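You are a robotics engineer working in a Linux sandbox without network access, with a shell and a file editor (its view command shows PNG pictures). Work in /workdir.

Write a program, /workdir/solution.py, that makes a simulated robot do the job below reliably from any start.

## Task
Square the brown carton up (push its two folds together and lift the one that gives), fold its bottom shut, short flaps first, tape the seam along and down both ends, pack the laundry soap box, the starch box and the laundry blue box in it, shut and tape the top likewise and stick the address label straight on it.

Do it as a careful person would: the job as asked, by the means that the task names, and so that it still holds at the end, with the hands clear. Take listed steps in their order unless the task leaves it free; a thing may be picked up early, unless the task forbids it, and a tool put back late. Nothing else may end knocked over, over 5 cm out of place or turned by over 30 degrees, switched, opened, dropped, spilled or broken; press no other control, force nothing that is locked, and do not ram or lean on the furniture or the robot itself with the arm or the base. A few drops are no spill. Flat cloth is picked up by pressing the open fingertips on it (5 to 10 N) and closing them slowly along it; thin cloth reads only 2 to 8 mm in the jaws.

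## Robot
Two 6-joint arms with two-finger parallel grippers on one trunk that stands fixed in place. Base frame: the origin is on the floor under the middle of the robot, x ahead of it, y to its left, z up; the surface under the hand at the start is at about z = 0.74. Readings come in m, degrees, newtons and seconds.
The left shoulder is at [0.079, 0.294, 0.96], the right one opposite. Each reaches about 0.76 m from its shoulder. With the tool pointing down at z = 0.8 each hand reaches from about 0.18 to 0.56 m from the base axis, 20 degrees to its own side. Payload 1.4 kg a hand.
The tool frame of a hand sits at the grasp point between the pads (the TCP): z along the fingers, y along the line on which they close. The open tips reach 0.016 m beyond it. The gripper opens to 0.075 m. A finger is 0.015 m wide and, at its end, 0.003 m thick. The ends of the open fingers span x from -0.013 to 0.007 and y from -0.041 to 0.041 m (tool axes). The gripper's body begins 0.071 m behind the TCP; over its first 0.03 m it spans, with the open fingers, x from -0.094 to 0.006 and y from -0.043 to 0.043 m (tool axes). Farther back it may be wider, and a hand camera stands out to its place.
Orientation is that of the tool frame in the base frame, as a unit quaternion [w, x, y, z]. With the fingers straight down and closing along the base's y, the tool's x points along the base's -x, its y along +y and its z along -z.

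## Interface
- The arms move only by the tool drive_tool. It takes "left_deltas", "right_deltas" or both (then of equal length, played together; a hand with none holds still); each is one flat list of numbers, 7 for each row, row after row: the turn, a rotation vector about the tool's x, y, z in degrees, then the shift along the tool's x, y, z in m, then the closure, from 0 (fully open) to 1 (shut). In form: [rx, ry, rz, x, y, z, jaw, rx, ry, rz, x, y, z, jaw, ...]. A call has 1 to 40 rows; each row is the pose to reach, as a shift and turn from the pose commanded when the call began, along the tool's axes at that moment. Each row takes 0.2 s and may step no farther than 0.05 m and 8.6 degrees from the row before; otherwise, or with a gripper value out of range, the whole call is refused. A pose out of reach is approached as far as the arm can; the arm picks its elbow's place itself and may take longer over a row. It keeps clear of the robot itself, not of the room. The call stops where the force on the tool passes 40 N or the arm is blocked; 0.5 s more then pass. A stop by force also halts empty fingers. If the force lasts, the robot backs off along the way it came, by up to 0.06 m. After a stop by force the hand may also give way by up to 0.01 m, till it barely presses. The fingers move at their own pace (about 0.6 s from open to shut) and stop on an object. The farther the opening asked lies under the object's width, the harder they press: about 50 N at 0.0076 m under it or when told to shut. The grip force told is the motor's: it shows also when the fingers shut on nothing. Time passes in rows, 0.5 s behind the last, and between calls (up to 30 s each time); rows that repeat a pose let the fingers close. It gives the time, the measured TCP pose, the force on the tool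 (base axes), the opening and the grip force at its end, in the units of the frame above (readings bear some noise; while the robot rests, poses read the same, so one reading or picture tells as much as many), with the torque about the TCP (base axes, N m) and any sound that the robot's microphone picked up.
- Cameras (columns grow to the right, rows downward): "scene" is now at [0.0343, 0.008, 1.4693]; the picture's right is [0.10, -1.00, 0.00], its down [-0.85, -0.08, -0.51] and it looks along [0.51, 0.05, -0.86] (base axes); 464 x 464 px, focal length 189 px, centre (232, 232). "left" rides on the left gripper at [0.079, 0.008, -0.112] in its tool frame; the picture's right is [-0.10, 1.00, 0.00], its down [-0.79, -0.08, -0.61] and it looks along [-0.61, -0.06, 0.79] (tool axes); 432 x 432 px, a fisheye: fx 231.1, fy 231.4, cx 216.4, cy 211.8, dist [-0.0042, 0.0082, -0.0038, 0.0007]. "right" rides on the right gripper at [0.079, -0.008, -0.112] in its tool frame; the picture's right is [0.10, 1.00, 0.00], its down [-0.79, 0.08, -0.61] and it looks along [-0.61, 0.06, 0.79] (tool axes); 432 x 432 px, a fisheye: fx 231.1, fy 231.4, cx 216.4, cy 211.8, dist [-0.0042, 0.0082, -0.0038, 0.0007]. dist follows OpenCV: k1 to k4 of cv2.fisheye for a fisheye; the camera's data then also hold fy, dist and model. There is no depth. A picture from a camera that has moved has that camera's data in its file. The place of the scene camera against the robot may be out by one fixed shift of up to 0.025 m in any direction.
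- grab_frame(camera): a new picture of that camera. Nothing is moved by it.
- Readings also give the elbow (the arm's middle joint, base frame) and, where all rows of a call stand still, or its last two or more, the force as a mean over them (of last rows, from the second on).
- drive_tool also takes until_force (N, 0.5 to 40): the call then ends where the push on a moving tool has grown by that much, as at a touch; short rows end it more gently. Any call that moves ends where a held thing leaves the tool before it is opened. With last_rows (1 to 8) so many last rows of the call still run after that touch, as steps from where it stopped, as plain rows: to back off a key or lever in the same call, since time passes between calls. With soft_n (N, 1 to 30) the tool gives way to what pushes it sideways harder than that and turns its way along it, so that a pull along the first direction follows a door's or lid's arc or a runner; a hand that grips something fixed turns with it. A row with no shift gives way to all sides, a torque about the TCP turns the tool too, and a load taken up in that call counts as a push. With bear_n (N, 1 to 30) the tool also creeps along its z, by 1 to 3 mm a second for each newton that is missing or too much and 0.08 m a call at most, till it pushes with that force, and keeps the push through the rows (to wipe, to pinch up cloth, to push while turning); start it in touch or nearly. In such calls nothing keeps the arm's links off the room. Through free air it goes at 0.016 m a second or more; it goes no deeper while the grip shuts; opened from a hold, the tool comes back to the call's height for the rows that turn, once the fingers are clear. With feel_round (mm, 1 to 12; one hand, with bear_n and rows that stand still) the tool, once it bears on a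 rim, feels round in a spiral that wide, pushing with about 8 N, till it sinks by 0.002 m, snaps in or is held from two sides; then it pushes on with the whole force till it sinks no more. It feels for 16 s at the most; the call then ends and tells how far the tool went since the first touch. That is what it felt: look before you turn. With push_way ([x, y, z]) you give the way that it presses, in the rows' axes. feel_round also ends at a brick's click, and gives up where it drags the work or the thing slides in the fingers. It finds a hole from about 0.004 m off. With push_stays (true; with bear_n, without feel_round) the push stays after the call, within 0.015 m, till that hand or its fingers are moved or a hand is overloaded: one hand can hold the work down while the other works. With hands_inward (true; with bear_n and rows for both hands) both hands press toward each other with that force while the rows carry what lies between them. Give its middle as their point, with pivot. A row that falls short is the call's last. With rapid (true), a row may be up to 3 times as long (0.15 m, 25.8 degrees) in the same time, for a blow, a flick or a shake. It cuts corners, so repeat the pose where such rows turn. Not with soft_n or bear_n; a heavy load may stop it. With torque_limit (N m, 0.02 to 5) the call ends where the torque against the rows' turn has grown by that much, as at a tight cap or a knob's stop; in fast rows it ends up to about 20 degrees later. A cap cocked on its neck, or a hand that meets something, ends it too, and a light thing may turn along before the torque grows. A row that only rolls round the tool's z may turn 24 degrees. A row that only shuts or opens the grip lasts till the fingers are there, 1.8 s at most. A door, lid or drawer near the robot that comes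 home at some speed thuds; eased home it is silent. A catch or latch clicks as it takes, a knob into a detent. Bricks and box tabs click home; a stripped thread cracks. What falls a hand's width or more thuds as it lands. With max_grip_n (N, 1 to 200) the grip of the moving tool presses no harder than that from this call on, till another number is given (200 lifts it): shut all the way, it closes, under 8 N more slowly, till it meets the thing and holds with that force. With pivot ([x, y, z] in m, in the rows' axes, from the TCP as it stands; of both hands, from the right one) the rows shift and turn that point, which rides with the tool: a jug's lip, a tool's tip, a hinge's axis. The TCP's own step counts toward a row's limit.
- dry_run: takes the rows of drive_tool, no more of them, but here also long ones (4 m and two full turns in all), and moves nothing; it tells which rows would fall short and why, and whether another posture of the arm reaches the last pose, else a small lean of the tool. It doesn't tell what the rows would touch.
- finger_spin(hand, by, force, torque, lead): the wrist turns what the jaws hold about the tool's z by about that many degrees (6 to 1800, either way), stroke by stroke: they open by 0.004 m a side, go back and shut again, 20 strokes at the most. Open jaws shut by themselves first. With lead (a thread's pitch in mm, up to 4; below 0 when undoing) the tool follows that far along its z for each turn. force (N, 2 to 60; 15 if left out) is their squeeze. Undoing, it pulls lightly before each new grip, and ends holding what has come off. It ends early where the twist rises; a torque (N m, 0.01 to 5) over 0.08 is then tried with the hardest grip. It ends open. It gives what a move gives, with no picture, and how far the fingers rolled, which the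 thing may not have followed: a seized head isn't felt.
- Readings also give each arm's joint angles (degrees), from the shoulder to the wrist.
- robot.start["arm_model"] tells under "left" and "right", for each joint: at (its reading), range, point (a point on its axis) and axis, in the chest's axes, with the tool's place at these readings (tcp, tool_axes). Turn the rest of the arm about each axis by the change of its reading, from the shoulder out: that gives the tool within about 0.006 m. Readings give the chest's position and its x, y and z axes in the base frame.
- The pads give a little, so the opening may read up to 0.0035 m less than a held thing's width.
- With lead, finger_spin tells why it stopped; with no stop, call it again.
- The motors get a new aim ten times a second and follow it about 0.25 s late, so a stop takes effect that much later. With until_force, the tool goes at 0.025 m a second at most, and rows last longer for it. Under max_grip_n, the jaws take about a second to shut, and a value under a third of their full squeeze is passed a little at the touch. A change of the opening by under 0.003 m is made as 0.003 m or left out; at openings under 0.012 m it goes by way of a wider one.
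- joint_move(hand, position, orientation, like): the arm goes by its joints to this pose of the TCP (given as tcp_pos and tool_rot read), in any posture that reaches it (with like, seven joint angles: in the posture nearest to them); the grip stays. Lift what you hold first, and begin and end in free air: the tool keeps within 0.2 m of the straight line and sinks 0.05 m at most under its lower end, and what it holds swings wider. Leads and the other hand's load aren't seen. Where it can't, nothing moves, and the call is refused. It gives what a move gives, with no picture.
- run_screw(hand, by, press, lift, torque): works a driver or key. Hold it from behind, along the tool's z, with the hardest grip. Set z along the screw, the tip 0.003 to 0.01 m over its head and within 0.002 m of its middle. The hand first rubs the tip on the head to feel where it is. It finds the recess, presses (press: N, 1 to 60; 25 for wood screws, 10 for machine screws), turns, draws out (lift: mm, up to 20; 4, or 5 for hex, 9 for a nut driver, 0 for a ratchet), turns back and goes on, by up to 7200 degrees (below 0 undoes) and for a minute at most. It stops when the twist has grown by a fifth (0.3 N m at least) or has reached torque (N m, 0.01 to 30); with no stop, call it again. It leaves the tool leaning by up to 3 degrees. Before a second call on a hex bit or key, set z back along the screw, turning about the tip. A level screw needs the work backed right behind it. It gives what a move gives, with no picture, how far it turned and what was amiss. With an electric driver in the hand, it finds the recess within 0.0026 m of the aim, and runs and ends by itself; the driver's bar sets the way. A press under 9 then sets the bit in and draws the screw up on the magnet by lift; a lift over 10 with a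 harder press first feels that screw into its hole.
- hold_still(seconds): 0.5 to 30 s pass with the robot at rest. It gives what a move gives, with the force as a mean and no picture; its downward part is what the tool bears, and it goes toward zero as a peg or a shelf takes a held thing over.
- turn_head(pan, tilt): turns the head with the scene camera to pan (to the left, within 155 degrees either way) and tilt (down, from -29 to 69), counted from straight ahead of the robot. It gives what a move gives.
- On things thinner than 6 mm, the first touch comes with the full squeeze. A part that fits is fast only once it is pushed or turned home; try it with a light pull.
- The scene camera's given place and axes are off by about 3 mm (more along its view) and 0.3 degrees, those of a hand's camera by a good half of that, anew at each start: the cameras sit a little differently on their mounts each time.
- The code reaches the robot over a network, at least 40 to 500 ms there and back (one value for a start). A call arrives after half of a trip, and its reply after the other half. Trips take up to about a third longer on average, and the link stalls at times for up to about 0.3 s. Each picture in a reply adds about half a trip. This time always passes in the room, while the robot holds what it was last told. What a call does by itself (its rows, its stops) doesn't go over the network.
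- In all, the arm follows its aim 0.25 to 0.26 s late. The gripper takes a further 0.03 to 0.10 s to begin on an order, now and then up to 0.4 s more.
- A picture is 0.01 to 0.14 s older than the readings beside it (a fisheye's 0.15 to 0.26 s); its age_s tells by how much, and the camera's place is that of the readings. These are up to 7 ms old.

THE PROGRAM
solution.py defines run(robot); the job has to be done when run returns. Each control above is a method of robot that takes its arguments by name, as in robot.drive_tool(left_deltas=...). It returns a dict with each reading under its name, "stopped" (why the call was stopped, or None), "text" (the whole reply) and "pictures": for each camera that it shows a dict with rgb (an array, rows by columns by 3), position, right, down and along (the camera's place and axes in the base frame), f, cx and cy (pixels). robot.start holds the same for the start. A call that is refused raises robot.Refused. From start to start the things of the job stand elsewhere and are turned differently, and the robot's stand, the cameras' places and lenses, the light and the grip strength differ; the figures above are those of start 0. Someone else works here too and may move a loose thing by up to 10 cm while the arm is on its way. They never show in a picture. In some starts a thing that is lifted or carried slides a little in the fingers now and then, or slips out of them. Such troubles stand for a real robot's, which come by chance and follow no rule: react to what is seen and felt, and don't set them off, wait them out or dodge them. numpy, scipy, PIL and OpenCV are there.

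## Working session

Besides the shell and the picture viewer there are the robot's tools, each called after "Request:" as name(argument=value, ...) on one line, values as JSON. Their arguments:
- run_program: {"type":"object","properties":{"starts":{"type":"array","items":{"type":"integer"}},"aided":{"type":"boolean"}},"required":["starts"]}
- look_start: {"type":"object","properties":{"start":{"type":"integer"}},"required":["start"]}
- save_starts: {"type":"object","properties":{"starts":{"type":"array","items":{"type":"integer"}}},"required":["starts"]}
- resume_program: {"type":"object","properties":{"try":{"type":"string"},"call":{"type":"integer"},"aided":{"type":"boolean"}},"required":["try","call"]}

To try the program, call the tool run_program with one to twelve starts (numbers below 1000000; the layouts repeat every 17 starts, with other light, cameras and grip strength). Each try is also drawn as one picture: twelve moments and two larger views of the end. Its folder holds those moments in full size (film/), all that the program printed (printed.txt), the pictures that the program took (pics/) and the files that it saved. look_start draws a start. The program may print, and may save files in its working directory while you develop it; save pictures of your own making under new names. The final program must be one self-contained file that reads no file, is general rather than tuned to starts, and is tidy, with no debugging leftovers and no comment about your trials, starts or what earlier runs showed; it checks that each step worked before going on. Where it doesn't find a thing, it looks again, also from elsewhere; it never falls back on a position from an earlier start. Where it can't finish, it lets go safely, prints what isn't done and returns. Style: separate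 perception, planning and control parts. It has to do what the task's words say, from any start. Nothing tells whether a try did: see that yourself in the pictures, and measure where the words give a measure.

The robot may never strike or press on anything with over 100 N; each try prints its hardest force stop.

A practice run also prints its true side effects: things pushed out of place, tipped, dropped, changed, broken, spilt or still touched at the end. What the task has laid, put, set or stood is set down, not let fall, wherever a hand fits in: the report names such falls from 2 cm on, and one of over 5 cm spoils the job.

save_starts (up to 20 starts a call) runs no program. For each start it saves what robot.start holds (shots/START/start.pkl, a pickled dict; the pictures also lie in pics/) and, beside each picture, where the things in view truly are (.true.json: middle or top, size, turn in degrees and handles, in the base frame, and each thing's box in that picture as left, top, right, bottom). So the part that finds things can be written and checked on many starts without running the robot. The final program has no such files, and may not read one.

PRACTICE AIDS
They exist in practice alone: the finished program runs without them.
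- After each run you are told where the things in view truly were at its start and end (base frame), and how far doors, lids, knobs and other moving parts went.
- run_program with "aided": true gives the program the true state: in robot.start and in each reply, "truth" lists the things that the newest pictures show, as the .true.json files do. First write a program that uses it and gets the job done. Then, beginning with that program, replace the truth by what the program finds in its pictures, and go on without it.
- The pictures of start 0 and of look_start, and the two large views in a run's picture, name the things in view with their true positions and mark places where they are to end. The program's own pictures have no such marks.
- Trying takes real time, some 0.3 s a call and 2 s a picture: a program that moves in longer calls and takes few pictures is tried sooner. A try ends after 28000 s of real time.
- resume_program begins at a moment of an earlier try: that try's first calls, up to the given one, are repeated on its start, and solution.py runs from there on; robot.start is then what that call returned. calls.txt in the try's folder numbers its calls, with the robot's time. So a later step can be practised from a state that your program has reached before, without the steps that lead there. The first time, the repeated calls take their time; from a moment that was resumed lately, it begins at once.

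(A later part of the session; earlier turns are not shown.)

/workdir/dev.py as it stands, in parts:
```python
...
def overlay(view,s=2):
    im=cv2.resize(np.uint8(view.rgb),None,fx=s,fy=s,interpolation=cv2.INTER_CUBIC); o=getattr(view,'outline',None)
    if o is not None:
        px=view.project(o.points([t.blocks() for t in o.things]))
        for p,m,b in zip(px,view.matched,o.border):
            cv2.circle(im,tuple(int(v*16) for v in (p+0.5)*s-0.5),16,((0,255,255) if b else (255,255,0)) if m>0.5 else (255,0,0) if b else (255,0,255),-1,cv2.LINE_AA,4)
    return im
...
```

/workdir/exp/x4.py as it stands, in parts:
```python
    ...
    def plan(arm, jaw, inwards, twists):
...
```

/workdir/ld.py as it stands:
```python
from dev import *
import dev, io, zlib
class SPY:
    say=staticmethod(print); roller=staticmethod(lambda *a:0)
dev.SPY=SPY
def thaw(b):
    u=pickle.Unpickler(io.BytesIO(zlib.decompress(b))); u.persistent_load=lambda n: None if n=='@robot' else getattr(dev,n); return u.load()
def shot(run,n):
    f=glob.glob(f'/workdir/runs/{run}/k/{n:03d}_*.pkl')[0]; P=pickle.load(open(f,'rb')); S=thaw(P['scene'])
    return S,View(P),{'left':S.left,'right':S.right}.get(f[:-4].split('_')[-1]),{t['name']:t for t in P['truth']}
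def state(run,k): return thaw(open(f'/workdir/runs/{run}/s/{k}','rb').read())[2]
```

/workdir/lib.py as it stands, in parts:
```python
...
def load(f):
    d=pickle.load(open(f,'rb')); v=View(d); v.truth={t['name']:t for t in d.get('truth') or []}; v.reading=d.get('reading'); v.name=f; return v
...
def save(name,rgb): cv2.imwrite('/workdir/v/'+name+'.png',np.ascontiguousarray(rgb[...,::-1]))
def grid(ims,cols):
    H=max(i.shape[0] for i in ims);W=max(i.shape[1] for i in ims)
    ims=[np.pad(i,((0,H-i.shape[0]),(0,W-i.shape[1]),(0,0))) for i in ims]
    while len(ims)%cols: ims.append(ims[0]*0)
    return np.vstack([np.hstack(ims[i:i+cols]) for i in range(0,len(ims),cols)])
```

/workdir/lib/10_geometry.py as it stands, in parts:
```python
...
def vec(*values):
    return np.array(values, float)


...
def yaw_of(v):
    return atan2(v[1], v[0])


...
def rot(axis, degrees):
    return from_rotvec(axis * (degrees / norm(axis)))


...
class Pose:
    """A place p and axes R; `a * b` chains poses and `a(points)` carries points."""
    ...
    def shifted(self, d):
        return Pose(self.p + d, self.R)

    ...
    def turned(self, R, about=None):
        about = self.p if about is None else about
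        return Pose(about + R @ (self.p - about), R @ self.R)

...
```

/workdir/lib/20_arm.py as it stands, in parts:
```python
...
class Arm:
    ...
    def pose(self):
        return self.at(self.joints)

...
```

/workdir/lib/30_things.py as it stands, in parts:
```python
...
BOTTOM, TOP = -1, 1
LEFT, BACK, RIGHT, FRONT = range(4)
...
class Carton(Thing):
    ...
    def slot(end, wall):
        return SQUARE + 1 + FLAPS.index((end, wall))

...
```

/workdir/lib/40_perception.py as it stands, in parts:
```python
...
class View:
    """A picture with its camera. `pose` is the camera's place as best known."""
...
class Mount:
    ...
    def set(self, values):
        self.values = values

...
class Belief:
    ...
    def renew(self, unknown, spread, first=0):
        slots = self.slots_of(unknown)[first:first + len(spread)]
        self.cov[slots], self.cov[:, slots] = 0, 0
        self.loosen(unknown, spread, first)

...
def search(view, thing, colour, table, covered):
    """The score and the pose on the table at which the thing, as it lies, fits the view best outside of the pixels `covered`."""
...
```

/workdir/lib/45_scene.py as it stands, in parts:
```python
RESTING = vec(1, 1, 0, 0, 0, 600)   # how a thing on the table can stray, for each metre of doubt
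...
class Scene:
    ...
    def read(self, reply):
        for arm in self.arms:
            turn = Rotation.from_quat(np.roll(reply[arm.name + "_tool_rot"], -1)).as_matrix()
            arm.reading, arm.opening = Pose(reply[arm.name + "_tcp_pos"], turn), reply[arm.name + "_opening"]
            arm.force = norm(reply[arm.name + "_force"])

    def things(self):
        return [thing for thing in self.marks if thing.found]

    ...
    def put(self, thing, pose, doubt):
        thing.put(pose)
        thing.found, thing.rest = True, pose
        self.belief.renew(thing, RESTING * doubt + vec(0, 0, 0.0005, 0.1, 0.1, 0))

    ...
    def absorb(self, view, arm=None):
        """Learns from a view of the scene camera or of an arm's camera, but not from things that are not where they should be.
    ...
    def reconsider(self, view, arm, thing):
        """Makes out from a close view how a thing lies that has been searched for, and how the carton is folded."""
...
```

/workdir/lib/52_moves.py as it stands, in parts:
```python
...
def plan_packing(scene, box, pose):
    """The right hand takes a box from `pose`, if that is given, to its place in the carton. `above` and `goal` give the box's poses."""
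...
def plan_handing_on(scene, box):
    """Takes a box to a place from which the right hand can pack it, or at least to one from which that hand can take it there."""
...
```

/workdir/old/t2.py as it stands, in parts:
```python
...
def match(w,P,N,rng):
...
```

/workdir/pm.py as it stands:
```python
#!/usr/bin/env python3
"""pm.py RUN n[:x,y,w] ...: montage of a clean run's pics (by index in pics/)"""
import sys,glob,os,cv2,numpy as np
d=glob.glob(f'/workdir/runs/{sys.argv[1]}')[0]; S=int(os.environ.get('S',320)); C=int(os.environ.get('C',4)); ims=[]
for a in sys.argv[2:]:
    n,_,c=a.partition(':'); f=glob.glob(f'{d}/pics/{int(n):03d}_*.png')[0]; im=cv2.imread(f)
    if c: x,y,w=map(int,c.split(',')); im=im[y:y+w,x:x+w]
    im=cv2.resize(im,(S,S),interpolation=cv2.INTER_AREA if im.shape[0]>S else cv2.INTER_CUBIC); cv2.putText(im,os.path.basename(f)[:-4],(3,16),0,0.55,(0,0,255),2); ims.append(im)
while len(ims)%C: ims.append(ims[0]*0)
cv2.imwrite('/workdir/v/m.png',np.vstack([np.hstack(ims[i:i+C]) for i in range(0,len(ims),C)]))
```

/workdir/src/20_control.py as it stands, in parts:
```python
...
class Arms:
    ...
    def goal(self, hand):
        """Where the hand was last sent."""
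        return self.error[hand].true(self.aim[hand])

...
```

View /workdir/v/m.png

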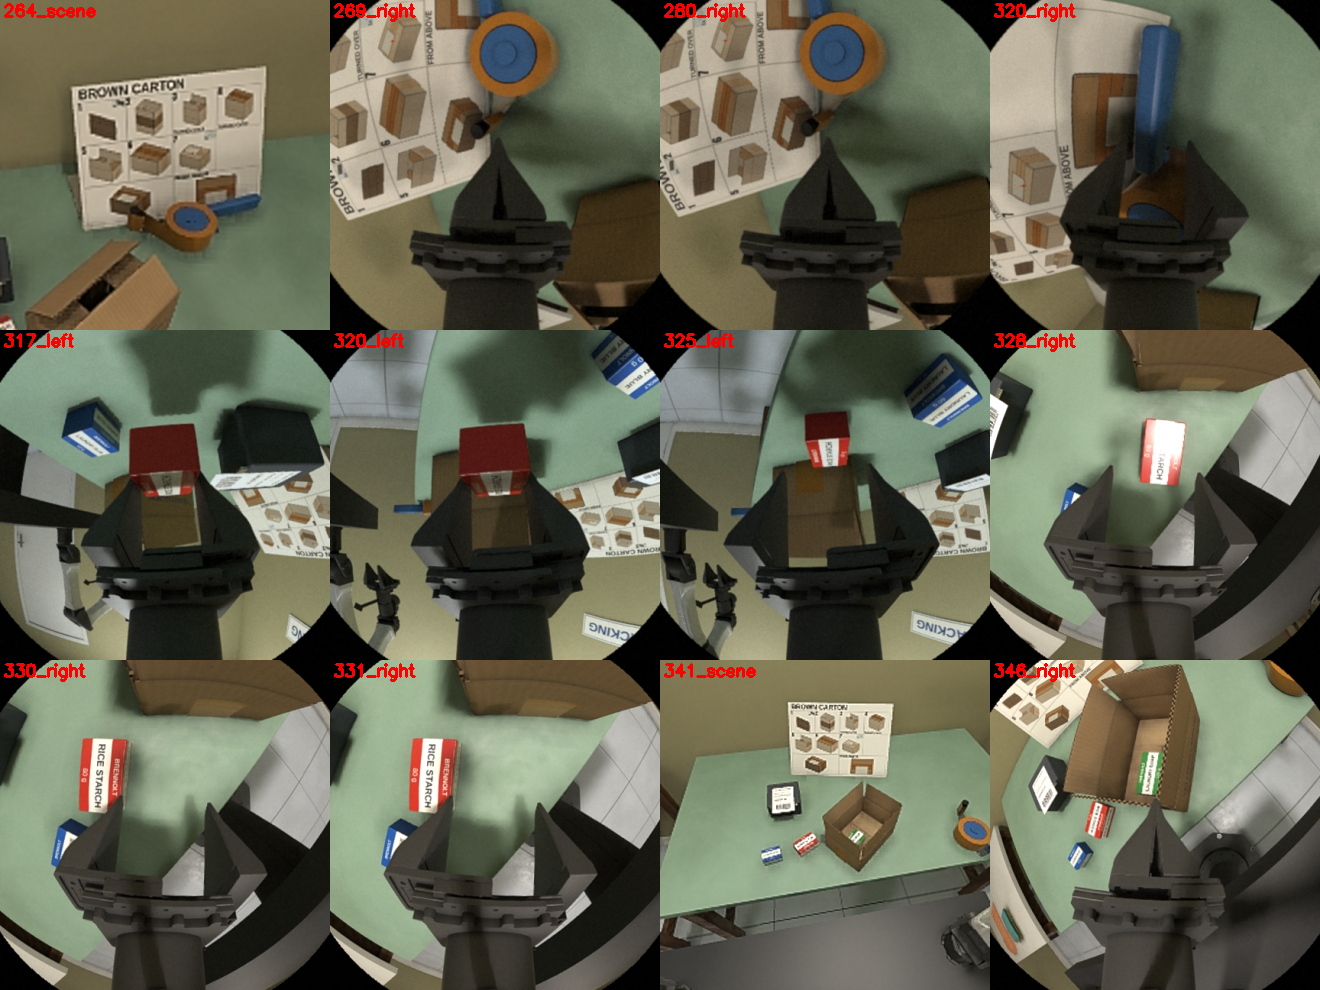

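```bash
cd /workdir; cat lib/50_planning.py; grep -n "^def \|^class " lib/52_moves.py | tr '\n' ';'; sed -n '/^Carry\|^def box_grip\|^def packing_spots/,/^Labelling/p' lib/52_moves.py
```

```text
# ============================================================================
# Planning: free ways, and the choice among ways to do a thing
# ============================================================================

class Failed(Exception):
    """A step has gone wrong; `thing` is what is then in doubt."""

    def __init__(self, why, thing=None):
        super().__init__(why)
        self.thing = thing


TRUNK = [Block(Pose((0, 0, 0.7)), (0.335, 0.86, 0.325)), Block(Pose((-0.05, 0, 1.0)), (0.09, 0.09, 1.2))]
SHOULDERS = np.array([(0.06, 0.3 * side, z, radius) for side in (1, -1) for z, radius in ((0.88, 0.06), (0.93, 0.062), (0.985, 0.068))])
UNSEEN = Block(Pose((0.6, 0, 0.7)), (0.9, 2, 0.28))   # kept clear of until the table has been looked at
ARM_SWELL = 1.2   # the robot keeps its arms apart as if they were that much thicker
TIPS = 8   # so many of a hand's balls belong to its fingertips
CAMERA = 5   # and so many of the last to its camera
SHUT_HAND, OPEN_HAND = hand_balls(0), hand_balls(FULL_OPENING)


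class Room:
    """Blocks and balls to keep clear of."""

    def __init__(self, blocks, balls=None):
        self.solids, self.balls = Solids(blocks), balls
        self.swell = np.where(np.arange(len(balls)) < len(SHOULDERS), 1.0, ARM_SWELL) if balls is not None else None

    @classmethod
    def of(cls, scene, arm, without=(), balls=None):
        """All that stands in an arm's way, the other arm included unless `balls` stand for it."""
        things = [thing for thing in scene.things() if thing not in without and (arm is None or thing.holder is not arm)]
        body = (arm or scene.right).base * Pose(-(arm or scene.right).mount)
        blocks = [block.moved(body) for block in TRUNK] + [block for thing in things for block in thing.hull()]
        blocks += [scene.table or UNSEEN] * (scene.table not in without)
        others = [other.body() for other in scene.arms if arm not in (other, None) and other not in without]
        return cls(blocks, np.vstack([carried(body, SHOULDERS), *(others if balls is None else [balls])]))

    def gap(self, balls):
        gap = self.solids.gap(balls)
        if self.balls is None:
            return gap
        return min(gap, float((cdist(balls[:, :3], self.balls[:, :3]) - (balls[:, 3:] + self.balls[:, 3]) * self.swell).min()))


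def joint_line(a, b, step=4.0):
    return np.linspace(a, b, 2 + int(np.abs(b - a).max() / step))


def find_way(starts, goals, gap_at):
    """Postures from starts[0] to goals[0] between which the arm keeps well clear, or as clear as at the ends; or None.

    The further starts and goals are postures near them that are worth trying on the way.
    """
    ends = [(end, gap_at(end)) for end in (starts[0], goals[0])]

    def clear(a, b):
        line = joint_line(a, b, 3.0)
        line = [*line[np.argsort(np.abs(np.linspace(-1, 1, len(line))))], *joint_line(*line[:2], 0.5)[1:-1], *joint_line(*line[-2:], 0.5)[1:-1]]
        return all(gap_at(joints) >= min([wanted] + [gap - 0.002 + wanted / 30 * np.abs(joints - end).max() for end, gap in ends]) for joints in line)

    def shortened(way):
        if len(way) < 3:
            return way
        reach = next((index for index in range(len(way) - 1, 1, -1) if clear(way[0], way[index])), 1)
        return way[:1] + shortened(way[reach:])

    random = np.random.default_rng(0)
    low, high = np.maximum(np.minimum(starts[0], goals[0]) - 40, JOINT_LOW + 7), np.minimum(np.maximum(starts[0], goals[0]) + 40, JOINT_HIGH - 7)
    for wanted in (0.03, 0.018, 0.009):
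        trees = [[[end]] + [[end, via] for via in vias if clear(end, via)] for end, *vias in (starts, goals)]
        for out, back in sorted(product(*trees), key=lambda pair: len(pair[0]) + len(pair[1])):
            if clear(out[-1], back[-1]):
                return out + back[::-1]
        for attempt in range(250):
            own, other = trees[attempt % 2], trees[1 - attempt % 2]
            branch = own[random.integers(len(own))]
            toward = (other[0][0] - branch[-1]) * random.uniform(0, 0.6) * random.integers(2)
            via = np.clip(branch[-1] + toward + random.normal(vec(0, -10, -8, 0, 0, 0), min(8 + attempt / 5, 30)) * random.uniform(0.3, 1), low, high)
            if not clear(branch[-1], via):
                continue
            own.append(branch + [via])
            for rest in (other[0], min(other, key=lambda way: np.abs(way[-1] - via).max())):
                if clear(via, rest[-1]):
                    way = own[-1] + rest[::-1]
                    return shortened(way[::-1] if attempt % 2 else way)
    return None


def escapes(arm, pose):
    """Postures in which the hand has drawn back or risen from a pose."""
    solved = [arm.solve(arm.eased(away)) for away in (pose.backed(0.06), *(pose.shifted(up * Z) for up in (0.06, 0.13, 0.2)))]
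    return [joints for joints, margin in solved if margin > 0]


Choice = namedtuple("Choice", "cost arm plan values")
NO_CHOICE, POOR_CHOICE = Choice(45.0, None, None, None), Choice(90.0, None, None, None)


def lack(have, wanted):
    return (1 - min(have, wanted) / wanted) ** 2


def ranked(cost, *values):
    """Values with a cost that grows by `cost` for each step away from the first."""
    return [(cost * abs((value - values[0]) / (values[1] - values[0])), value) for value in values]


def around(middle, step, count, cost):
    return ranked(cost, middle, *(middle + side * step * i for i in range(1, count + 1) for side in (1, -1)))


def choose(arm, build, room, near=None, hand=SHUT_HAND, best=NO_CHOICE, **ranges):
    """The best plan that `build` makes from the ranked values, judged by the reach and the clearance of its key poses.

    `build` returns a plan and its key poses. `near` is what the fingertips may touch and the rest of the hand may come close to.
    """
    options = [(sum(cost for cost, _ in option), [value for _, value in option]) for option in product(*ranges.values())]
    for cost, values in sorted(options, key=lambda option: option[0]):
        if cost >= best.cost:
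            break
        values = dict(zip(ranges, values))
        plan, poses = build(**values)
        if plan is None:
            continue
        postures, margin = [], 99.0
        for pose in poses:
            joints, own_margin = arm.solve(pose)
            postures.append(joints)
            margin = min(margin, own_margin)
            if margin < 0:
                break
        cost += 14 * lack(margin, 15) + sum(25 * lack(np.abs(postures - barred).max(axis=1).min(), 20) for barred in arm.barred)
        if margin < 0 or cost >= best.cost:
            continue
        bodies = [arm.balls(joints, hand) for joints in postures]
        cost += 25 * lack(room.gap(np.vstack(bodies)), 0.025)
        if near and cost < best.cost:
            cost += 15 * lack(near.gap(np.vstack([body[TIPS:] for body in bodies])), 0.012)
        if cost < best.cost:
            best = Choice(cost, arm, plan, values)
    return best


def need(choice, what):
    if choice.plan is None:
        raise Failed(f"no hand can {what}")
    return choice


def body_at(arm, poses, hand=SHUT_HAND):
    return np.vstack([arm.balls(arm.solve(pose)[0], hand) for pose in poses])
8:def tip_on(point, R):;19:def plan_squaring(scene):;76:def squaring_cost(scene):;83:def plan_dragging(scene):;105:def standing(place, yaw, end):;110:def swept_cost(scene, poses):;115:def pinch(skew, camera, along, height):;120:def upper_wall(carton):;127:def plan_turn(scene, end, goal):;163:def plan_sliding(scene, end, goal):;181:def crease_moment(wall, angle):;191:def plan_stroke(scene, end, wall):;214:def plan_flap_pinch(scene, end, wall, blocks, lasts):;230:def plan_holding(scene, end, wall, balls):;249:def plan_press(scene, end, wall, balls):;266:def long_walls(carton):;271:def plan_long_flaps(scene, end):;281:def seam_of(carton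, end):;287:def within_span(carton, end):;292:def plan_pincer(scene, end):;315:def plan_touch(scene, arm, balls, **ranges):;325:def plan_view(scene, arms, target, azimuth, elevation, distance):;341:def gun_at(seam, x, z, lean):;350:def handle_grip(turn, tilt, along=-0.055):;358:def gun_sweep(scene, end, keys):;364:def plan_anchor(scene, end):;375:def plan_squeeze(scene):;417:def leaning(grip, lean):;422:def box_grip(box, turn, tilt):;427:def box_width(box, turn):;434:def plan_packing(scene, box, pose):;460:def plan_carry(scene, box, start, goal, cost, best):;475:def free_spots(scene, box):;484:def plan_clearing(scene, box):;492:def plan_handing_on(scene, box):;507:def table_margin(scene, points):;515:def plan_label(scene):;537:def plan_label_press(scene, place, balls):;def box_grip(box, turn, tilt):
    """The tool in a box's frame; with a tilt below 0 the camera is raised."""
    return tool_at((box.height - BOX_DEPTH) * Z, pointing(turn, tilt), TIP)


def box_width(box, turn):
    return box.parts()[0].size[1 if turn % 180 == 0 else 0]


Carry = namedtuple("Carry", "grip width above goal")


def plan_packing(scene, box, pose):
    """The right hand takes a box from `pose`, if that is given, to its place in the carton. `above` and `goal` give the box's poses."""
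    carton, slot = scene.carton, SLOTS[scene.boxes.index(box)]
    width = box_width(box, 0)

    def inside():
        return Pose(carton.pose.p, seam_of(carton, TOP).R)

    def build(turn, tilt, lean, splay, swing):
        grip, side = box_grip(box, turn, tilt), np.sign(slot[1]) or 1
        R = rot(X, side * lean) @ rot(Z, turn + 180 * (slot[0] > 0) + side * splay)
        level = 1.5 * CARD + BOX_DROP - HEIGHT / 2 + box.height * cos(lean) + width / 2 * abs(sin(lean))
        above = Pose((slot[0], slot[1] / 2, HEIGHT / 2 + FLAP + box.height + 0.02), rot(X, swing) @ R)
        plan = Carry(grip, width, lambda: inside() * above, lambda: inside() * Pose((*slot, level), R))
        taking = [pose * grip, (pose * grip).backed(0.07), pose.shifted(0.06 * Z) * grip] if pose else []
        if any(walls.gap(carried(key, OPEN_HAND)) < 0.015 for key in taking):
            return None, ()
        return plan, [plan.above().toward(plan.goal(), t) * grip for t in (0, 0.6, 1)] + taking

    walls = Room(carton.blocks())
    room, near = Room.of(scene, scene.right, (box, carton, scene.table, scene.left)), Room(carton.blocks() + [scene.table])
    return choose(scene.right, build, room, near, hand_balls(width + 0.006), turn=ranked(0, 0, 180), tilt=around(PACKING_TILT, 4, 1, 0.3),
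                  lean=ranked(0.5, 8, 14, 3) if slot[1] else around(0, 7, 2, 0.7), splay=ranked(1.0, 5, 9) if slot[1] else [(0, 0)],
                  swing=around(0, 12, 1, 1.0))


def plan_carry(scene, box, start, goal, cost, best):
    """Takes a box from one place on the table to another, if that can be done better than `best`."""
    def build(flip, turn, tilt, lean):
        grip, place = box_grip(box, turn, tilt), goal.turned(rot(Z, flip))
        plan = Carry(leaning(grip, lean), box_width(box, turn), lambda: place.shifted(0.06 * Z), lambda: place)
        ends = (start * plan.grip, place * grip)
        return plan, (key for end in ends for key in (end, end.backed(0.07), end.shifted(0.06 * Z)))

    turns = ranked(0, 0, 180) + [(3, 90), (3, 270)] * int(box_width(box, 90) < 0.065)
    for arm in scene.arms:
        best = choose(arm, build, Room.of(scene, arm, (box, scene.table, *scene.arms)), Room([scene.table]), OPEN_HAND, best,
                      flip=[(cost, 0), (cost, 180)], turn=turns, tilt=ranked(0.5, 10, 20, 0, 30, -10, 40, 50), lean=around(0, 12, 1, 12))
    return best


def free_spots(scene, box):
    """Ranked poses for a box on the table, the best of them between the two arms and well clear of other things."""
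    room = Room.of(scene, None, (box, scene.table))
    spots = [Pose((x, y, box.pose.p[2]), rot(Z, yaw)) for x in np.arange(0.24, 0.55, 0.03) for y in np.arange(-0.48, 0.36, 0.03) for yaw in range(0, 180, 20)]
    spots = [(10 * norm(spot.p[:2] - (0.36, 0.02)) + 20 * lack(room.gap(cover(box.hull(spot))), 0.05), spot) for spot in spots
             if table_margin(scene, box.hull(spot)[0].corners()) > 0.025]
    return sorted((item for item in spots if item[0] < 15), key=lambda item: item[0])


def plan_clearing(scene, box):
    """Takes a box away from the place of work."""
    best = POOR_CHOICE
    for cost, spot in [item for item in free_spots(scene, box) if norm(item[1].p[:2] - WORK_PLACE) > ELBOW_ROOM + 0.05][:80]:
        best = plan_carry(scene, box, box.pose, spot, cost, best)
    return need(best, f"take the {box.name}")


def plan_handing_on(scene, box):
    """Takes a box to a place from which the right hand can pack it, or at least to one from which that hand can take it there."""
    spots, ready, best = free_spots(scene, box), [], POOR_CHOICE
    for cost, spot in spots:
        if len(ready) < 60 and max(scene.right.margin(spot * box_grip(box, turn, PACKING_TILT)) for turn in (0, 180)) > 4:
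            ready.append((cost + plan_packing(scene, box, spot).cost, spot))
    ready.sort(key=lambda item: item[0])
    for cost, spot in ready:
        best = plan_carry(scene, box, box.pose, spot, cost, best)
    for (cost, relay), (later, spot) in product(spots[:120], ready[:10:4]):
        if cost + later + 10 < best.cost:
            best = plan_carry(scene, box, box.pose, relay, plan_carry(scene, box, relay, spot, cost + later + 10, best).cost, best)
    return need(best, f"take the {box.name}")


def table_margin(scene, points):
    """How far within the table's edges the points lie."""
    return float(np.min(scene.table.size[:2] / 2 - np.abs(scene.table.pose.inv()(points)[:, :2])))


Labelling = namedtuple("Labelling", "grip place twist")
```

```bash
cd /workdir; cat > t7.py <<'E'
from ld import *; from dev import *
J=state('095_start22',11); S=J.scene
print(S.carton.pose.p,yaw_of(S.carton.pose.x),[(b.name[:9],b.pose.p,b.found) for b in S.boxes])
c=S.carton; c.put(Pose((0.427,-0.174,c.pose.p[2]),rot(Z,-52-yaw_of(c.pose.x))@c.pose.R))
box=S.boxes[1]; box.put(Pose((0.354,0.032,0.758),rot(Z,162)))
for fl in (0,-7.8,-21):
    c.values[c.slot(TOP,FRONT)]=fl
    print(fl,plan_packing(S,box,None).cost,plan_packing(S,box,box.pose).cost)
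    ch=plan_handing_on(S,box); g=ch.plan.goal(); print(ch.cost,ch.arm.name,g.p,yaw_of(g.x),ch.values,plan_packing(S,box,g).cost)
    for d in ((0.005,0,0),(-0.005,0,0),(0,0.005,0),(0,-0.005,0)): print(round(plan_packing(S,box,g.shifted(vec(*d))).cost,1),end=' ')
    print([round(plan_packing(S,box,g.turned(rot(Z,a))).cost,1) for a in (-4,4)])
E
OMP_NUM_THREADS=1 python3 t7.py; S=330 ./pm.py 097_start39 353 360 367 370:100,130,250 385 390 407 414
```

```text
[ 0.441 -0.182  0.79 ] 128.44486071289705 [('laundry s', array([ 0.417, -0.151,  0.763]), False), ('starch bo', array([0.487, 0.144, 0.757]), True), ('laundry b', array([0.404, 0.125, 0.757]), True)]
0 0.8 0.8
1.8546817021679751 right [0.36  0.03  0.758] 160.0 {'flip': 0, 'turn': 0, 'tilt': 0, 'lean': 0} 0.8
0.8 0.8 0.8 0.8 [0.8, 0.8]
-7.8 0.8 0.8
1.8546817021679751 right [0.36  0.03  0.758] 160.0 {'flip': 0, 'turn': 0, 'tilt': 0, 'lean': 0} 0.8
0.8 0.8 0.8 0.8 [0.8, 0.8]
-21 0.8 0.8
1.8546817021679751 right [0.36  0.03  0.758] 160.0 {'flip': 0, 'turn': 0, 'tilt': 0, 'lean': 0} 0.8
0.8 0.8 0.8 0.8 [0.8, 0.8]
```

View /workdir/v/m.png

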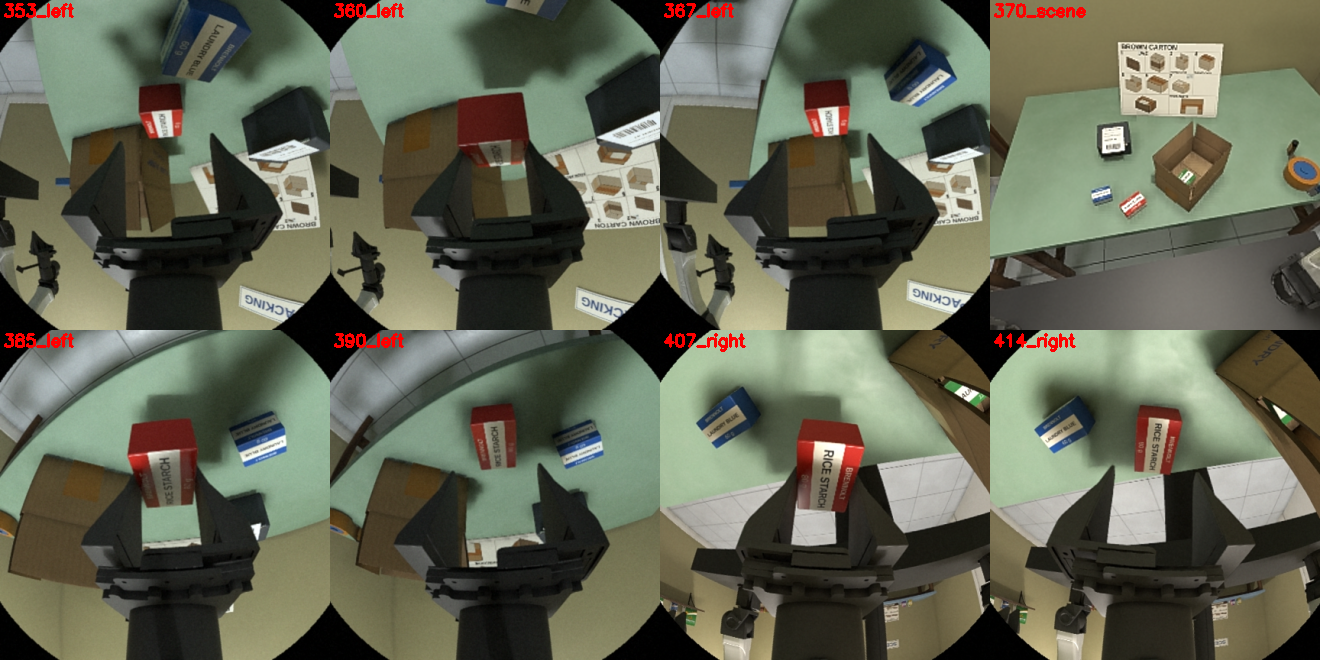

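```bash
cd /workdir; cat >> ld.py <<'E'
def pic(run,n):
    f=glob.glob(f'/workdir/runs/{run}/pics/{n:03d}_*.png')[0]; P=json.load(open(f[:-4]+'.json')); P['rgb']=cv2.imread(f)[...,::-1]; return P,f[:-4].split('_')[-1]
def fresh(S):
    S.belief.cov[:]=0
    for u in (S.mount,*S.arms): u.set(np.zeros(len(u.SPREAD))); S.belief.renew(u,u.SPREAD)
    for a in S.arms: a.barred=[]
    for t in S.things(): S.belief.renew(t,RESTING*0.005)
E
cat > t7.py <<'E'
from ld import *; from dev import *
J=state('095_start22',11); S=J.scene; fresh(S); S.gun.found=False
c=S.carton; c.put(Pose((0.427,-0.174,c.pose.p[2]),rot(Z,-52-yaw_of(c.pose.x))@c.pose.R))
box=S.boxes[1]; box.found=False; S.guesses={c:[]}
print(c.values[6:])
ims=[]
for n in (341,343,346,370,372):
    P,cam=pic('097_start39',n); v=View(P); arm={'left':S.left,'right':S.right}.get(cam)
    r=S.reconsider(v,arm,c) if arm else S.absorb(v)[c]
    print(n,r,c.values[6:].round(),c.pose.p,plan_packing(S,box,None).cost); ims.append(overlay(v,1))
save('m',grid([ims[2],ims[4]],2))
E
OMP_NUM_THREADS=1 python3 t7.py
```

```text
[87.484 89.984 89.971 90.057 89.715  0.    -0.    -0.    -5.437]
341 (48, 0.8569479775755614) [87. 90. 90. 90. 90.  0. -0. -0. -5.] [ 0.43 -0.18  0.79] 2.119671129034411
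343 (48, 0.8524383086402271) [87. 90. 90. 90. 90.  0. -0. -0. -5.] [ 0.429 -0.181  0.79 ] 2.1071988475029775
346 (133, 0.8408278140179586) [87. 90. 90. 90. 90.  0. -3. 86. -2.] [ 0.424 -0.179  0.79 ] 45.0
370 (37, 0.8635628647558453) [87. 90. 90. 90. 90.  0. -3. 86. -1.] [ 0.426 -0.18   0.79 ] 45.0
372 (131, 0.8449537659849243) [87. 90. 90. 90. 90.  0. -4.  4. -1.] [ 0.426 -0.18   0.79 ] 0.8
```

View /workdir/v/m.png

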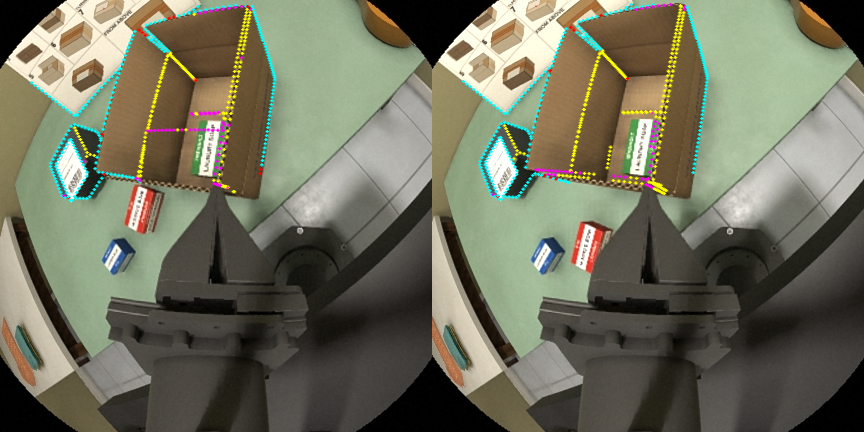

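```bash
cd /workdir; python3 - <<'E'
import re,glob
for d in sorted(glob.glob('runs/0[7-9]*_start*')):
    try: L=open(d+'/log.txt').read().splitlines()
    except: continue
    step=None;tg=None
    for i,l in enumerate(L):
        m=re.search(r'===== (\d+)',l)
        if m: step=m.group(1)
        m=re.match(r'(\d+) t(\d+) drive',l)
        if m and 'max_grip_n' in l: tg=int(m.group(2)); op=re.findall(r' o([\d.]+)',l)[-1]
        if ('left the tool' in l and m) or 'slipped out' in l:
            print(d[5:],'step',step,'dt',m and int(m.group(2))-tg,'o',op,re.sub(r'!!.*row (\d+).*',r'row \1',l)[:100])
E
sed -n 100,168p lib/30_things.py; sed -n '/^def plan_dragging/,/^def standing/p;/^def plan_touch/,/^def plan_squeeze/p' lib/52_moves.py
```

```text
085_start0 step 7 dt 2 o 21.7 108 t226 drive R6 R[0.467 -0.616 0.833 F -2 2 -1 o0.0]  row 6
085_start0 step 7 dt 59 o 21.7 166 t335 drive L13 L[0.360 -0.055 0.969 F 1 -2 0 o27.6] sq90 B87,45,86,32 T1,6,0,1 @0.267 -0.073 0.8
086_start1 step 7 dt 19 o 21.7 138 t338 drive R31 R[0.466 -0.600 0.969 F 0 -0 0 o0.0] B89,78,89,80 T0,0,0,2 row 4
086_start5 step 7 dt 109 o 21.7 351 t598 drive R30 R[0.471 -0.642 0.897 F -0 1 -0 o0.0]  row 28
086_start5 step 10 dt 3 o 47.8 424 t788 drive R5 R[0.333 0.025 0.838 F 0 1 0 o16.3]  row 5
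089_start12 step 11 dt 1 o 45.8 272 t532 drive L5 L[0.355 0.197 0.838 F 1 -0 -1 o34.2]  row 5
089_start13 step 11 dt 2 o 45.6 277 t560 drive L5 L[0.366 0.195 0.839 F -0 -1 -2 o30.0]  row 5
089_start14 step 11 dt 7 o 45.6 305 t662 drive L21 L[0.316 0.039 0.827 F 1 -0 0 o34.2]  row 21
091_start5 step 12 dt 3 o 41.5 344 t694 drive R5 R[0.356 0.047 0.840 F -1 -0 -0 o2.5]  row 5
091_start5 step 20 dt 4 o 21.7 549 t1072 drive R7 R[0.453 -0.531 0.825 F -3 1 1 o0.0]  row 7
094_start18 step 16 dt 105 o 21.8 496 t950 drive R40 R[0.525 -0.549 1.020 F 0 -1 2 o0.0]  row 34
        pose = pose or self.pose
        return [part.moved(pose) for part in self.parts()]

    def hull(self, pose=None):
        """The blocks that hold all of it."""
        pose = pose or self.pose
        return [part.moved(pose) for part in self.own_hull or self.parts()]

    def balls(self):
        return cover(self.hull(Pose()))

    def resting(self, place, R, lift=0.0):
        """Its pose with axes R whose lowest corner is `lift` over the table."""
        lowest = min(block.corners()[:, 2].min() for block in self.hull(Pose(R=R)))
        return Pose((*place[:2], TABLE_Z + lift - lowest), R)

    def lying(self, way):
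        """Takes the thing to lie in one of its ways, and returns a pose for that."""
        return self.rest


class Packet(Thing):
    """A box of goods. Its z is up whichever face it lies on, and its x is along the longer side of that face."""

    WAYS = 3

    def __init__(self, name, size, colour):
        super().__init__(name, None, size[2] / 2, weight=1.0)
        self.size, self.colour, self.packed = vec(*size), colour, False
        self.lying(0)

    def lying(self, way):
        size = np.r_[np.delete(self.size, 2 - way), self.size[2 - way]]
        band = Block(Pose(size[2] / 2 * Z), (0.97 * size[0], 0.36 * size[1], 0.0002), WHITE)
        self.own_hull, self.height = [Block(Pose(), size, self.colour)], size[2] / 2
        self.own_parts = self.own_hull + [band] * (way == 0)
        return self.resting(self.rest.p, np.eye(3))


HANDLE = Block(Pose((-0.0865, -0.018, 0)), (0.131, 0.02, 0.03), BLUE)
ROLL = vec(0.0385, 0.009, 0.0)
ROLLER = vec(0.141, -0.050, 0.0)
LABEL = Block(Pose((0, -0.026, 0.0378)), (0.076, 0.114, 0.0005), WHITE)
LABEL_AREA = LABEL.size[0] * LABEL.size[1]


class TapeGun(Thing):
    """Its x goes from the handle to the roller, and its z from the side plate, on which it should lie, along the roll's axis."""

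    WAYS = 4
    UPRIGHT, OVERTURNED = 0, 1   # in the other ways it stands on an edge
    STANDS = ((0.029, 0, 0), (0.027, 4, 180), (0.048, 21, -90), (0.045, 6.6, 90))   # for each way its height, pitch and roll
    PLATE = [Block(Pose((0.015, -0.008, -0.0275)), (0.11, 0.06, 0.003), STEEL),
             Block(Pose((0.087, -0.026, -0.0275), rot(Z, -32)), (0.085, 0.034, 0.003), STEEL)]

    def __init__(self):
        parts = [HANDLE, Block(Pose(ROLLER), (0.02, 0.02, 0.052)), *disc(ROLL, 0.0532, 0.05, ORANGE, 8), *disc(ROLL, 0.0364, 0.051, BLUE, 6)]
        hull = [HANDLE, Block(Pose((0.07, -0.035, 0)), (0.166, 0.054, 0.058)), *disc(ROLL, 0.054, 0.058, ORANGE, 4)]
        super().__init__("tape gun", parts, 0.029, 360, hull, 5.3)
        self.way = self.UPRIGHT

    def parts(self):
        return self.own_parts + self.PLATE * (self.way != self.UPRIGHT)

    def lying(self, way):
        self.way, (height, pitch, roll) = way, self.STANDS[way]
        return Pose((*self.rest.p[:2], TABLE_Z + height), rot(Y, -pitch) @ rot(X, roll))


def plan_dragging(scene):
    """A fingertip on the middle of the flat carton slides it to where its folds are easier to get at. The plan is the hand's two poses."""
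    carton, others, shifts = scene.carton, Room.of(scene, None, (scene.carton, scene.table)), []
    for shift in product(np.arange(-0.09, 0.04, 0.03), np.arange(-0.12, 0.07, 0.03), (0.0,)):
        goal = carton.pose.shifted(shift)
        behind_folds = carried(goal, np.array([(x, -0.03, 0, 0) for x in (LENGTH / 2 + 0.05, -LENGTH / 2 - WIDTH - 0.05)]))
        overhang = lack(table_margin(scene, cover(carton.blocks(goal))[:, :3]) + 0.06, 0.04)
        shifts.append((swept_cost(scene, [goal]) + 25 * lack(others.gap(behind_folds), 0.08) + 25 * overhang + 30 * norm(shift), vec(*shift)))
    shifts = [(cost + squaring_cost(scene.imagine(carton.pose.shifted(shift), {}, carton.square)), shift)
              for cost, shift in sorted(shifts, key=lambda item: item[0])[:6]]

    def build(shift, azimuth, tilt):
        pose = tip_on(carton.middle() + CARD * Z, pointing(azimuth, tilt))
        return (pose, pose.shifted(shift)), (pose, pose.shifted(0.04 * Z), pose.shifted(shift))

    best = POOR_CHOICE
    for arm in scene.arms:
        best = choose(arm, build, Room.of(scene, arm, (carton, scene.table, *scene.arms)), best=best, shift=shifts,
                      azimuth=around(yaw_of(carton.middle() - arm.mount), 20, 2, 0.3), tilt=ranked(0.5, 15, 25, 35, 45))
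    return need(best, "slide the flat carton")


def standing(place, yaw, end):
def plan_touch(scene, arm, balls, **ranges):
    """A pose in which the shut fingertips stand on a point of the carton, with the arm clear of `balls`."""
    def build(point, azimuth, tilt, roll):
        pose = tip_on(point, pointing(azimuth, tilt, roll))
        return pose, (pose, pose.shifted(0.03 * Z))

    room = Room.of(scene, arm, (scene.carton, scene.gun, *scene.arms), balls)
    return need(choose(arm, build, room, Room(scene.carton.blocks()[:4]), best=POOR_CHOICE, **ranges), "press on the carton")


def plan_view(scene, arms, target, azimuth, elevation, distance):
    """A pose from which the camera of one of the arms sees a point from about that direction."""
    def build(arm, azimuth, elevation, distance, roll, aside):
        sight = -(cos(elevation) * heading(azimuth) + sin(elevation) * Z)
        camera = Pose(target - distance * sight, rot(sight, roll) @ frame(sight, heading(azimuth + 90)) @ rot(X, aside))
        pose = camera * scene.lens[arm].inv()
        return pose, [pose]

    best = NO_CHOICE
    for arm in arms:
        best = choose(arm, partial(build, arm), Room.of(scene, arm, scene.arms), best=best, azimuth=around(azimuth, 20, 2, 1.0),
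                      elevation=around(elevation, 12, 2, 1.0), distance=ranked(1.0, distance, distance + 0.04, distance + 0.08),
                      roll=around(0, 45, 4, 0.1), aside=ranked(0.3, -22, -32, -12))
    return need(best, "have a close look")


def gun_at(seam, x, z, lean):
    """The gun's pose with its roller at x, z of the seam's frame, leaning toward the near end."""
    return seam * tool_at(vec(x, 0, z), rot(Y, -lean) @ frame(-Y, -Z), ROLLER)


GUN_KEYS = ((0.135, -0.03, 14), (0.116, -0.045, 11), (0.1, 0.018, 13), (0.025, 0.012, 20), (-0.035, 0.012, 28),
            (-0.096, 0.012, 42), (-0.12, 0.005, 57), (-0.116, -0.055, 53), (-0.123, -0.06, 38))


def handle_grip(turn, tilt, along=-0.055):
    """The tool in the gun's frame, tilted toward the nose; at `turn` 180 the camera rides on the nose's side."""
    return Pose((along, HANDLE.pose.p[1], -0.002), pointing(0, tilt, turn))


TAPING_GRIP = handle_grip(180, 15)


def gun_sweep(scene, end, keys):
    """Balls over the right arm and the gun at these places along the seam."""
    seam, load = seam_of(scene.carton, end), np.vstack([hand_balls(0.02), carried(TAPING_GRIP.inv(), scene.gun.balls())])
    return body_at(scene.right, [gun_at(seam, *key) * TAPING_GRIP for key in keys], load)


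def plan_anchor(scene, end):
    """The left hand holds the carton down beside the tape while the gun goes down the near end."""
    seam = seam_of(scene.carton, end)
    points = [(cost, seam(vec(x, 0.054, 0))) for cost, x in ranked(0.5, -0.045, -0.065, -0.02)]
    return plan_touch(scene, scene.left, gun_sweep(scene, end, GUN_KEYS[3:]), point=points, azimuth=around(-100, 10, 3, 0.2),
                      tilt=ranked(0.7, 58, 65, 72), roll=around(0, 45, 1, 0.3))


HANGING = 60   # the angle at which the carton hangs from the two fingertips that lay it over


def plan_squeeze(scene):
```

```bash
cd /workdir; cat lib/99_dev.py | cut -c1-260 | sed -n 1,105p; grep -h "plan_gun_move" runs/09[345]*/log.txt | sed 's/.*right c\([0-9.]*\).*/\1/' | sort -n | tr '\n' ' '; sed -n 225,262p runs/097_start40/calls.txt | tr '\n' ';'
```

```text
# ---- development only ----
import pickle, time, os, io, base64, zlib, traceback
np.set_printoptions(precision=3, suppress=True, linewidth=200)
def freeze(o):
    class P(pickle.Pickler):
        def persistent_id(s, o):
            if isinstance(o, Spy): return '@robot'
            if isinstance(o, type) and globals().get(o.__name__) is o and o.__module__ == Pose.__module__: return o.__name__
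    b = io.BytesIO(); P(b, 2).dump(o); return zlib.compress(b.getvalue())
def thaw(b, robot=None):
    u = pickle.Unpickler(io.BytesIO(zlib.decompress(b))); u.persistent_load = lambda n: robot if n == '@robot' else globals()[n]
    return u.load()
def r_(v, k=0): return ' '.join(f'{x:.{k}f}' for x in np.ravel(v))
class Spy:
    def __init__(s, robot):
        s.r, s.start, s.Refused, s.n, s.job = robot, robot.start, robot.Refused, 0, None
        s.truth = {}; s.seen = {}; s.note(robot.start); s.f = open('log.txt', 'w'); s.t0 = time.time(); s.time = 0; s.was = ()
        for d in 'ks': os.makedirs(d, exist_ok=True)
    def note(s, rep):
        if rep.get('truth'): s.seen = {t['name']: t for t in rep['truth']}; s.truth.update(s.seen)
    def __getattr__(s, name):
        def call(**kw):
            s.n += 1; rep = getattr(s.r, name)(**kw); s.note(rep); s.time = rep.get('time_s', s.time)
            if name == 'grab_frame':
                c = kw['camera']; s.pic = dict(rep['pictures'][c]); s.camera = c; return rep
            line = f"{s.n} t{s.time:.0f} {name[:5]} " + ' '.join(f"{k[0].upper()}{len(v) // 7}" if k.endswith('deltas') else f'{k}={v}' for k, v in kw.items())
            for h in ('left', 'right'):
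                if h + '_deltas' in kw: line += f" {h[0].upper()}[{r_(rep[h + '_tcp_pos'], 3)} F {r_(rep[h + '_force'])} o{rep[h + '_opening'] * 1000:.1f}]"
            known = ('time_s', 'left_', 'right_', 'chest', 'head pan', 'left joints allow', 'right joints allow', 'taken', 'stops so far')
            extra = [l for l in rep.get('text', '').split('\n') if not l.startswith(known)]
            a = s.angles(); a, s.was = ' '.join(x for x in a.split('|') if x not in s.was), a.split('|')
            s.f.write(line + ' ' + a + (' !! ' + ' | '.join(extra) if extra else '') + '\n'); s.f.flush(); return rep
        return call
    def say(s, *a): s.f.write(f'{s.n} # ' + ' '.join(str(x) for x in a) + '\n'); s.f.flush()
    def roller(s, aim, scene, end, fix):
        if 'blue tape gun' not in s.truth: return
        T = s.truth; F = seam_of(scene.carton, end); G = scene.gun.pose; t, c = T['blue tape gun'], T['brown carton']
        def res(w):
            R = from_rotvec(w) @ G.R
            return np.r_[(R @ vec(-0.0928, -0.017, 0) - np.subtract(t['handles'][0], t['centre'])) * 1000, np.degrees(np.arccos(R[2, 2])) - t['tilt'], 0.15 * w]
        from scipy.optimize import least_squares
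        w = least_squares(res, np.zeros(3)).x; P = Pose(t['centre'], from_rotvec(w) @ G.R)
        W = scene.carton.pose * scene.carton.wall(FRONT)[0]; E = F.shifted(c['centre'] - W.p).turned(rot(Z, wrap(c['yaw'] - yaw_of(W.x), 180)), vec(*c['centre']))
        g = E.R.T @ P.R
        s.say('roll', r_(np.multiply(aim, (1000, 1000, 1))), '| bel', r_(F.inv()(G(ROLLER)) * 1000), '| true', r_(E.inv()(P(ROLLER)) * 1000), 'L', r_(np.degrees(np.arcsin(g[0, 0]))), 'ax', r_(np.degrees(g[::2, 2])), '| fix', r_(fix * 1000),
              'grip', r_(rotvec(scene.gun.local.R @ TAPING_GRIP.R)))
    def angles(s):
        T = s.truth
        if 'brown carton' not in T: return ''
        g = lambda n: f"{T[n]['now']:.0f}" if n in T else '?'
        fl = lambda e: ','.join(g(f'brown carton {w} {e} flap') for w in ('left', 'back', 'right', 'front')); t = T['brown carton']
        return f"sq{g('brown carton left wall')}|B{fl('bottom')}|T{fl('top')}|@{r_(t['centre'], 3)} y{t['yaw']:.0f} t{t['tilt']:.0f}".replace('-0,', '0,').replace(',-0', ',0')
def spy_on(S):
    absorb, play = Scene.absorb, Hands.play
    def absorbing(scene, view, arm=None):
        pickle.dump(dict(S.pic, truth=list(S.seen.values()), scene=freeze(scene)), open(f'k/{S.n:03d}_{S.camera}.pkl', 'wb'))
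        t = time.time(); seen = absorb(scene, view, arm); out = []
        for th, (n, share) in seen.items():
            T = S.seen.get({'tape gun': 'blue tape gun', 'carton': 'brown carton'}.get(th.name, th.name)); p = th.pose * th.wall(FRONT)[0] if th is scene.carton else th.pose
            if n >= 10 and (share < 0.5 or th.holder or th is scene.carton or np.linalg.norm(p.p - view.pose.p) < 0.26): out.append(f"{th.name.split()[-1 if 'box' not in th.name else -2]} {n}/{share:.2f}" + (f" [{r_((p.p - T['centre']) * 1000)}]" if T else '')
        S.f.write(f"{S.n} look {S.camera} {' '.join(out)} A {r_(scene.carton.values[6:]).replace('-0', '0')}\n")
        im = cv2.resize(np.uint8(view.rgb), None, fx=1.5, fy=1.5, interpolation=cv2.INTER_CUBIC); o = getattr(view, 'outline', None)
        if o is not None:
            for p, m, b in zip(view.project(o.points([t.blocks() for t in o.things])), view.matched, o.border):
                cv2.circle(im, tuple(int(v * 16) for v in (p + 0.5) * 1.5 - 0.5), 14, ((0, 255, 255) if b else (255, 255, 0)) if m > 0.5 else (255, 0, 0) if b else (255, 0, 255), -1, cv2.LINE_AA, 4)
        cv2.imwrite(f'k/{S.n:03d}.jpg', im[..., ::-1]); return seen
    def playing(hands, rows, **options):
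        before = {arm: arm.joints for arm in rows}; play(hands, rows, **options)
        for arm, steps in rows.items():
            J = [arm.joints_read(p) for p, _ in steps[-6:]]
            open('lag.txt', 'a').write(f"{S.n} {arm.side} {r_(arm.joints, 2)} {r_(J[-1] - arm.joints, 2)} {r_(J[-1] - J[0], 2)} {r_(hands.give[arm], 2)}\n")
    Scene.absorb, Hands.play = absorbing, playing
    for name in [n for n in globals() if n.startswith('plan_')]:
        def told(*a, f=globals()[name], name=name, **k):
            top = not S.busy; S.busy = True; t = time.time()
            try: r = f(*a, **k)
            finally: S.busy = not top
            cs = [r] if isinstance(r, Choice) else [c for x in r for c in (x if isinstance(x, list) else [x]) if isinstance(c, Choice)]
            if top and name == 'plan_work_place': S.say('goal', r.plan.goal.p, round(yaw_of(r.plan.goal.x)))
            if top: S.say(name, *[f"{c.arm and c.arm.name} c{c.cost:.1f} " + ' '.join(f'{k}={v:.3g}' for k, v in (c.values or {}).items() if np.isscalar(v)) for c in cs], f'({time.time() - t:.0f}s)')
            return r
        globals()[name] = told
def run(robot):
    S = Spy(robot); S.busy = False; first = 0; st = robot.start
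    if SAVED and st['time_s'] > 1:
        off = lambda s: abs(s[3] - st['time_s']) / 1000 + sum(norm(a.reading.p - st[a.name + '_tcp_pos']) for a in s[2].scene.arms)
        best = min(((*thaw(base64.b64decode(b), S), t) for t, b in SAVED), key=off); S.n, first, job, _ = best; S.say('state off', round(off(best), 4))
    else: job = Job(S)
    spy_on(S); globals()['SPY'] = S
    if 'experiment' in globals():
        try: return experiment(job)
        except Exception as e: return S.say('FAILED', repr(e), traceback.format_exc())
    for index, (name, step) in list(enumerate(job.steps()))[first:LAST + 1]:
        open(f's/{index}', 'wb').write(freeze((S.n, index, job))); open('s/index', 'a').write(f'{index} {S.n} {S.time:.1f}\n')
        S.say('=====', index, name, f'real {time.time() - S.t0:.0f}')
        globals()['MAX_ROWS'] = 3 if index in FINE else 40
        try: job.attempt(step) if RETRY else step()
        except Exception as e:
            S.say('FAILED', repr(e), traceback.format_exc() if not isinstance(e, Failed) else ''); print('FAILED', index, name, e)
            for c in ('scene', 'left', 'right'): cv2.imwrite(f'k/end_{c}.jpg', np.asarray(S.grab_frame(camera=c)['pictures'][c]['rgb'])[..., ::-1])
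            return
    open(f's/{index + 1}', 'wb').write(freeze((S.n, index + 1, job))); open('s/index', 'a').write(f'{index + 1} {S.n} {S.time:.1f}\n')
    S.say('===== end', f'real {time.time() - S.t0:.0f}'); print('done', index)
0.0 0.0 0.0 0.0 0.0 0.0 0.0 0.0 0.0 0.0 0.0 0.0 0.5 0.7 0.7 0.7 0.8 0.9 0.9 0.9 1.0 1.0 1.0 1.0 1.0 1.0 1.0 1.0 1.0 1.0 1.1 1.2 1.3 1.6 3.2 3.2 3.8 3.8 3.8 225 483.2 s drive_tool;226 484.1 s joint_move;227 489.1 s drive_tool;228 492.5 s drive_tool;229 492.7 s grab_frame;230 494.1 s turn_head;231 494.3 s grab_frame;232 496.4 s turn_head;233 501.6 s drive_tool;234 501.8 s grab_frame;235 507.7 s drive_tool;236 510.0 s hold_still;237 510.2 s grab_frame;238 511.6 s turn_head;239 511.8 s grab_frame;240 513.9 s turn_head;241 520.8 s drive_tool;242 521.0 s grab_frame;243 532.6 s drive_tool;244 537.6 s drive_tool;245 537.8 s grab_frame;246 543.7 s drive_tool;247 546.2 s hold_still;248 546.4 s grab_frame;249 547.8 s turn_head;250 548.0 s grab_frame;251 550.1 s turn_head;252 557.1 s drive_tool;253 557.4 s grab_frame;254 568.3 s drive_tool;255 573.3 s drive_tool;256 573.5 s grab_frame;257 579.2 s drive_tool;258 581.6 s hold_still;259 581.8 s grab_frame;260 583.2 s turn_head;261 583.4 s grab_frame;262 585.6 s turn_head;
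```

```bash
cd /workdir; ls runs/097_start37/pics/*.png | xargs -n1 basename | sed 's/.png//' | awk -F_ '$1>255 && $1<372' | tr '\n' ' '; grep -n hold_still runs/097_start37/calls.txt | tr '\n' ';'
```

```text
256_scene 258_left 269_scene 271_left 273_left 278_left 280_left 286_left 291_right 293_right 294_right 298_scene 300_scene 303_left 307_left 309_left 314_scene 316_right 321_left 323_left 328_left 330_left 335_left 339_right 341_right 345_right 347_right 349_right 354_right 358_left 360_left 365_left 367_left 256:256 483.9 s hold_still;271:271 543.3 s hold_still;378:378 786.6 s hold_still;571:571 1153.7 s hold_still;
```

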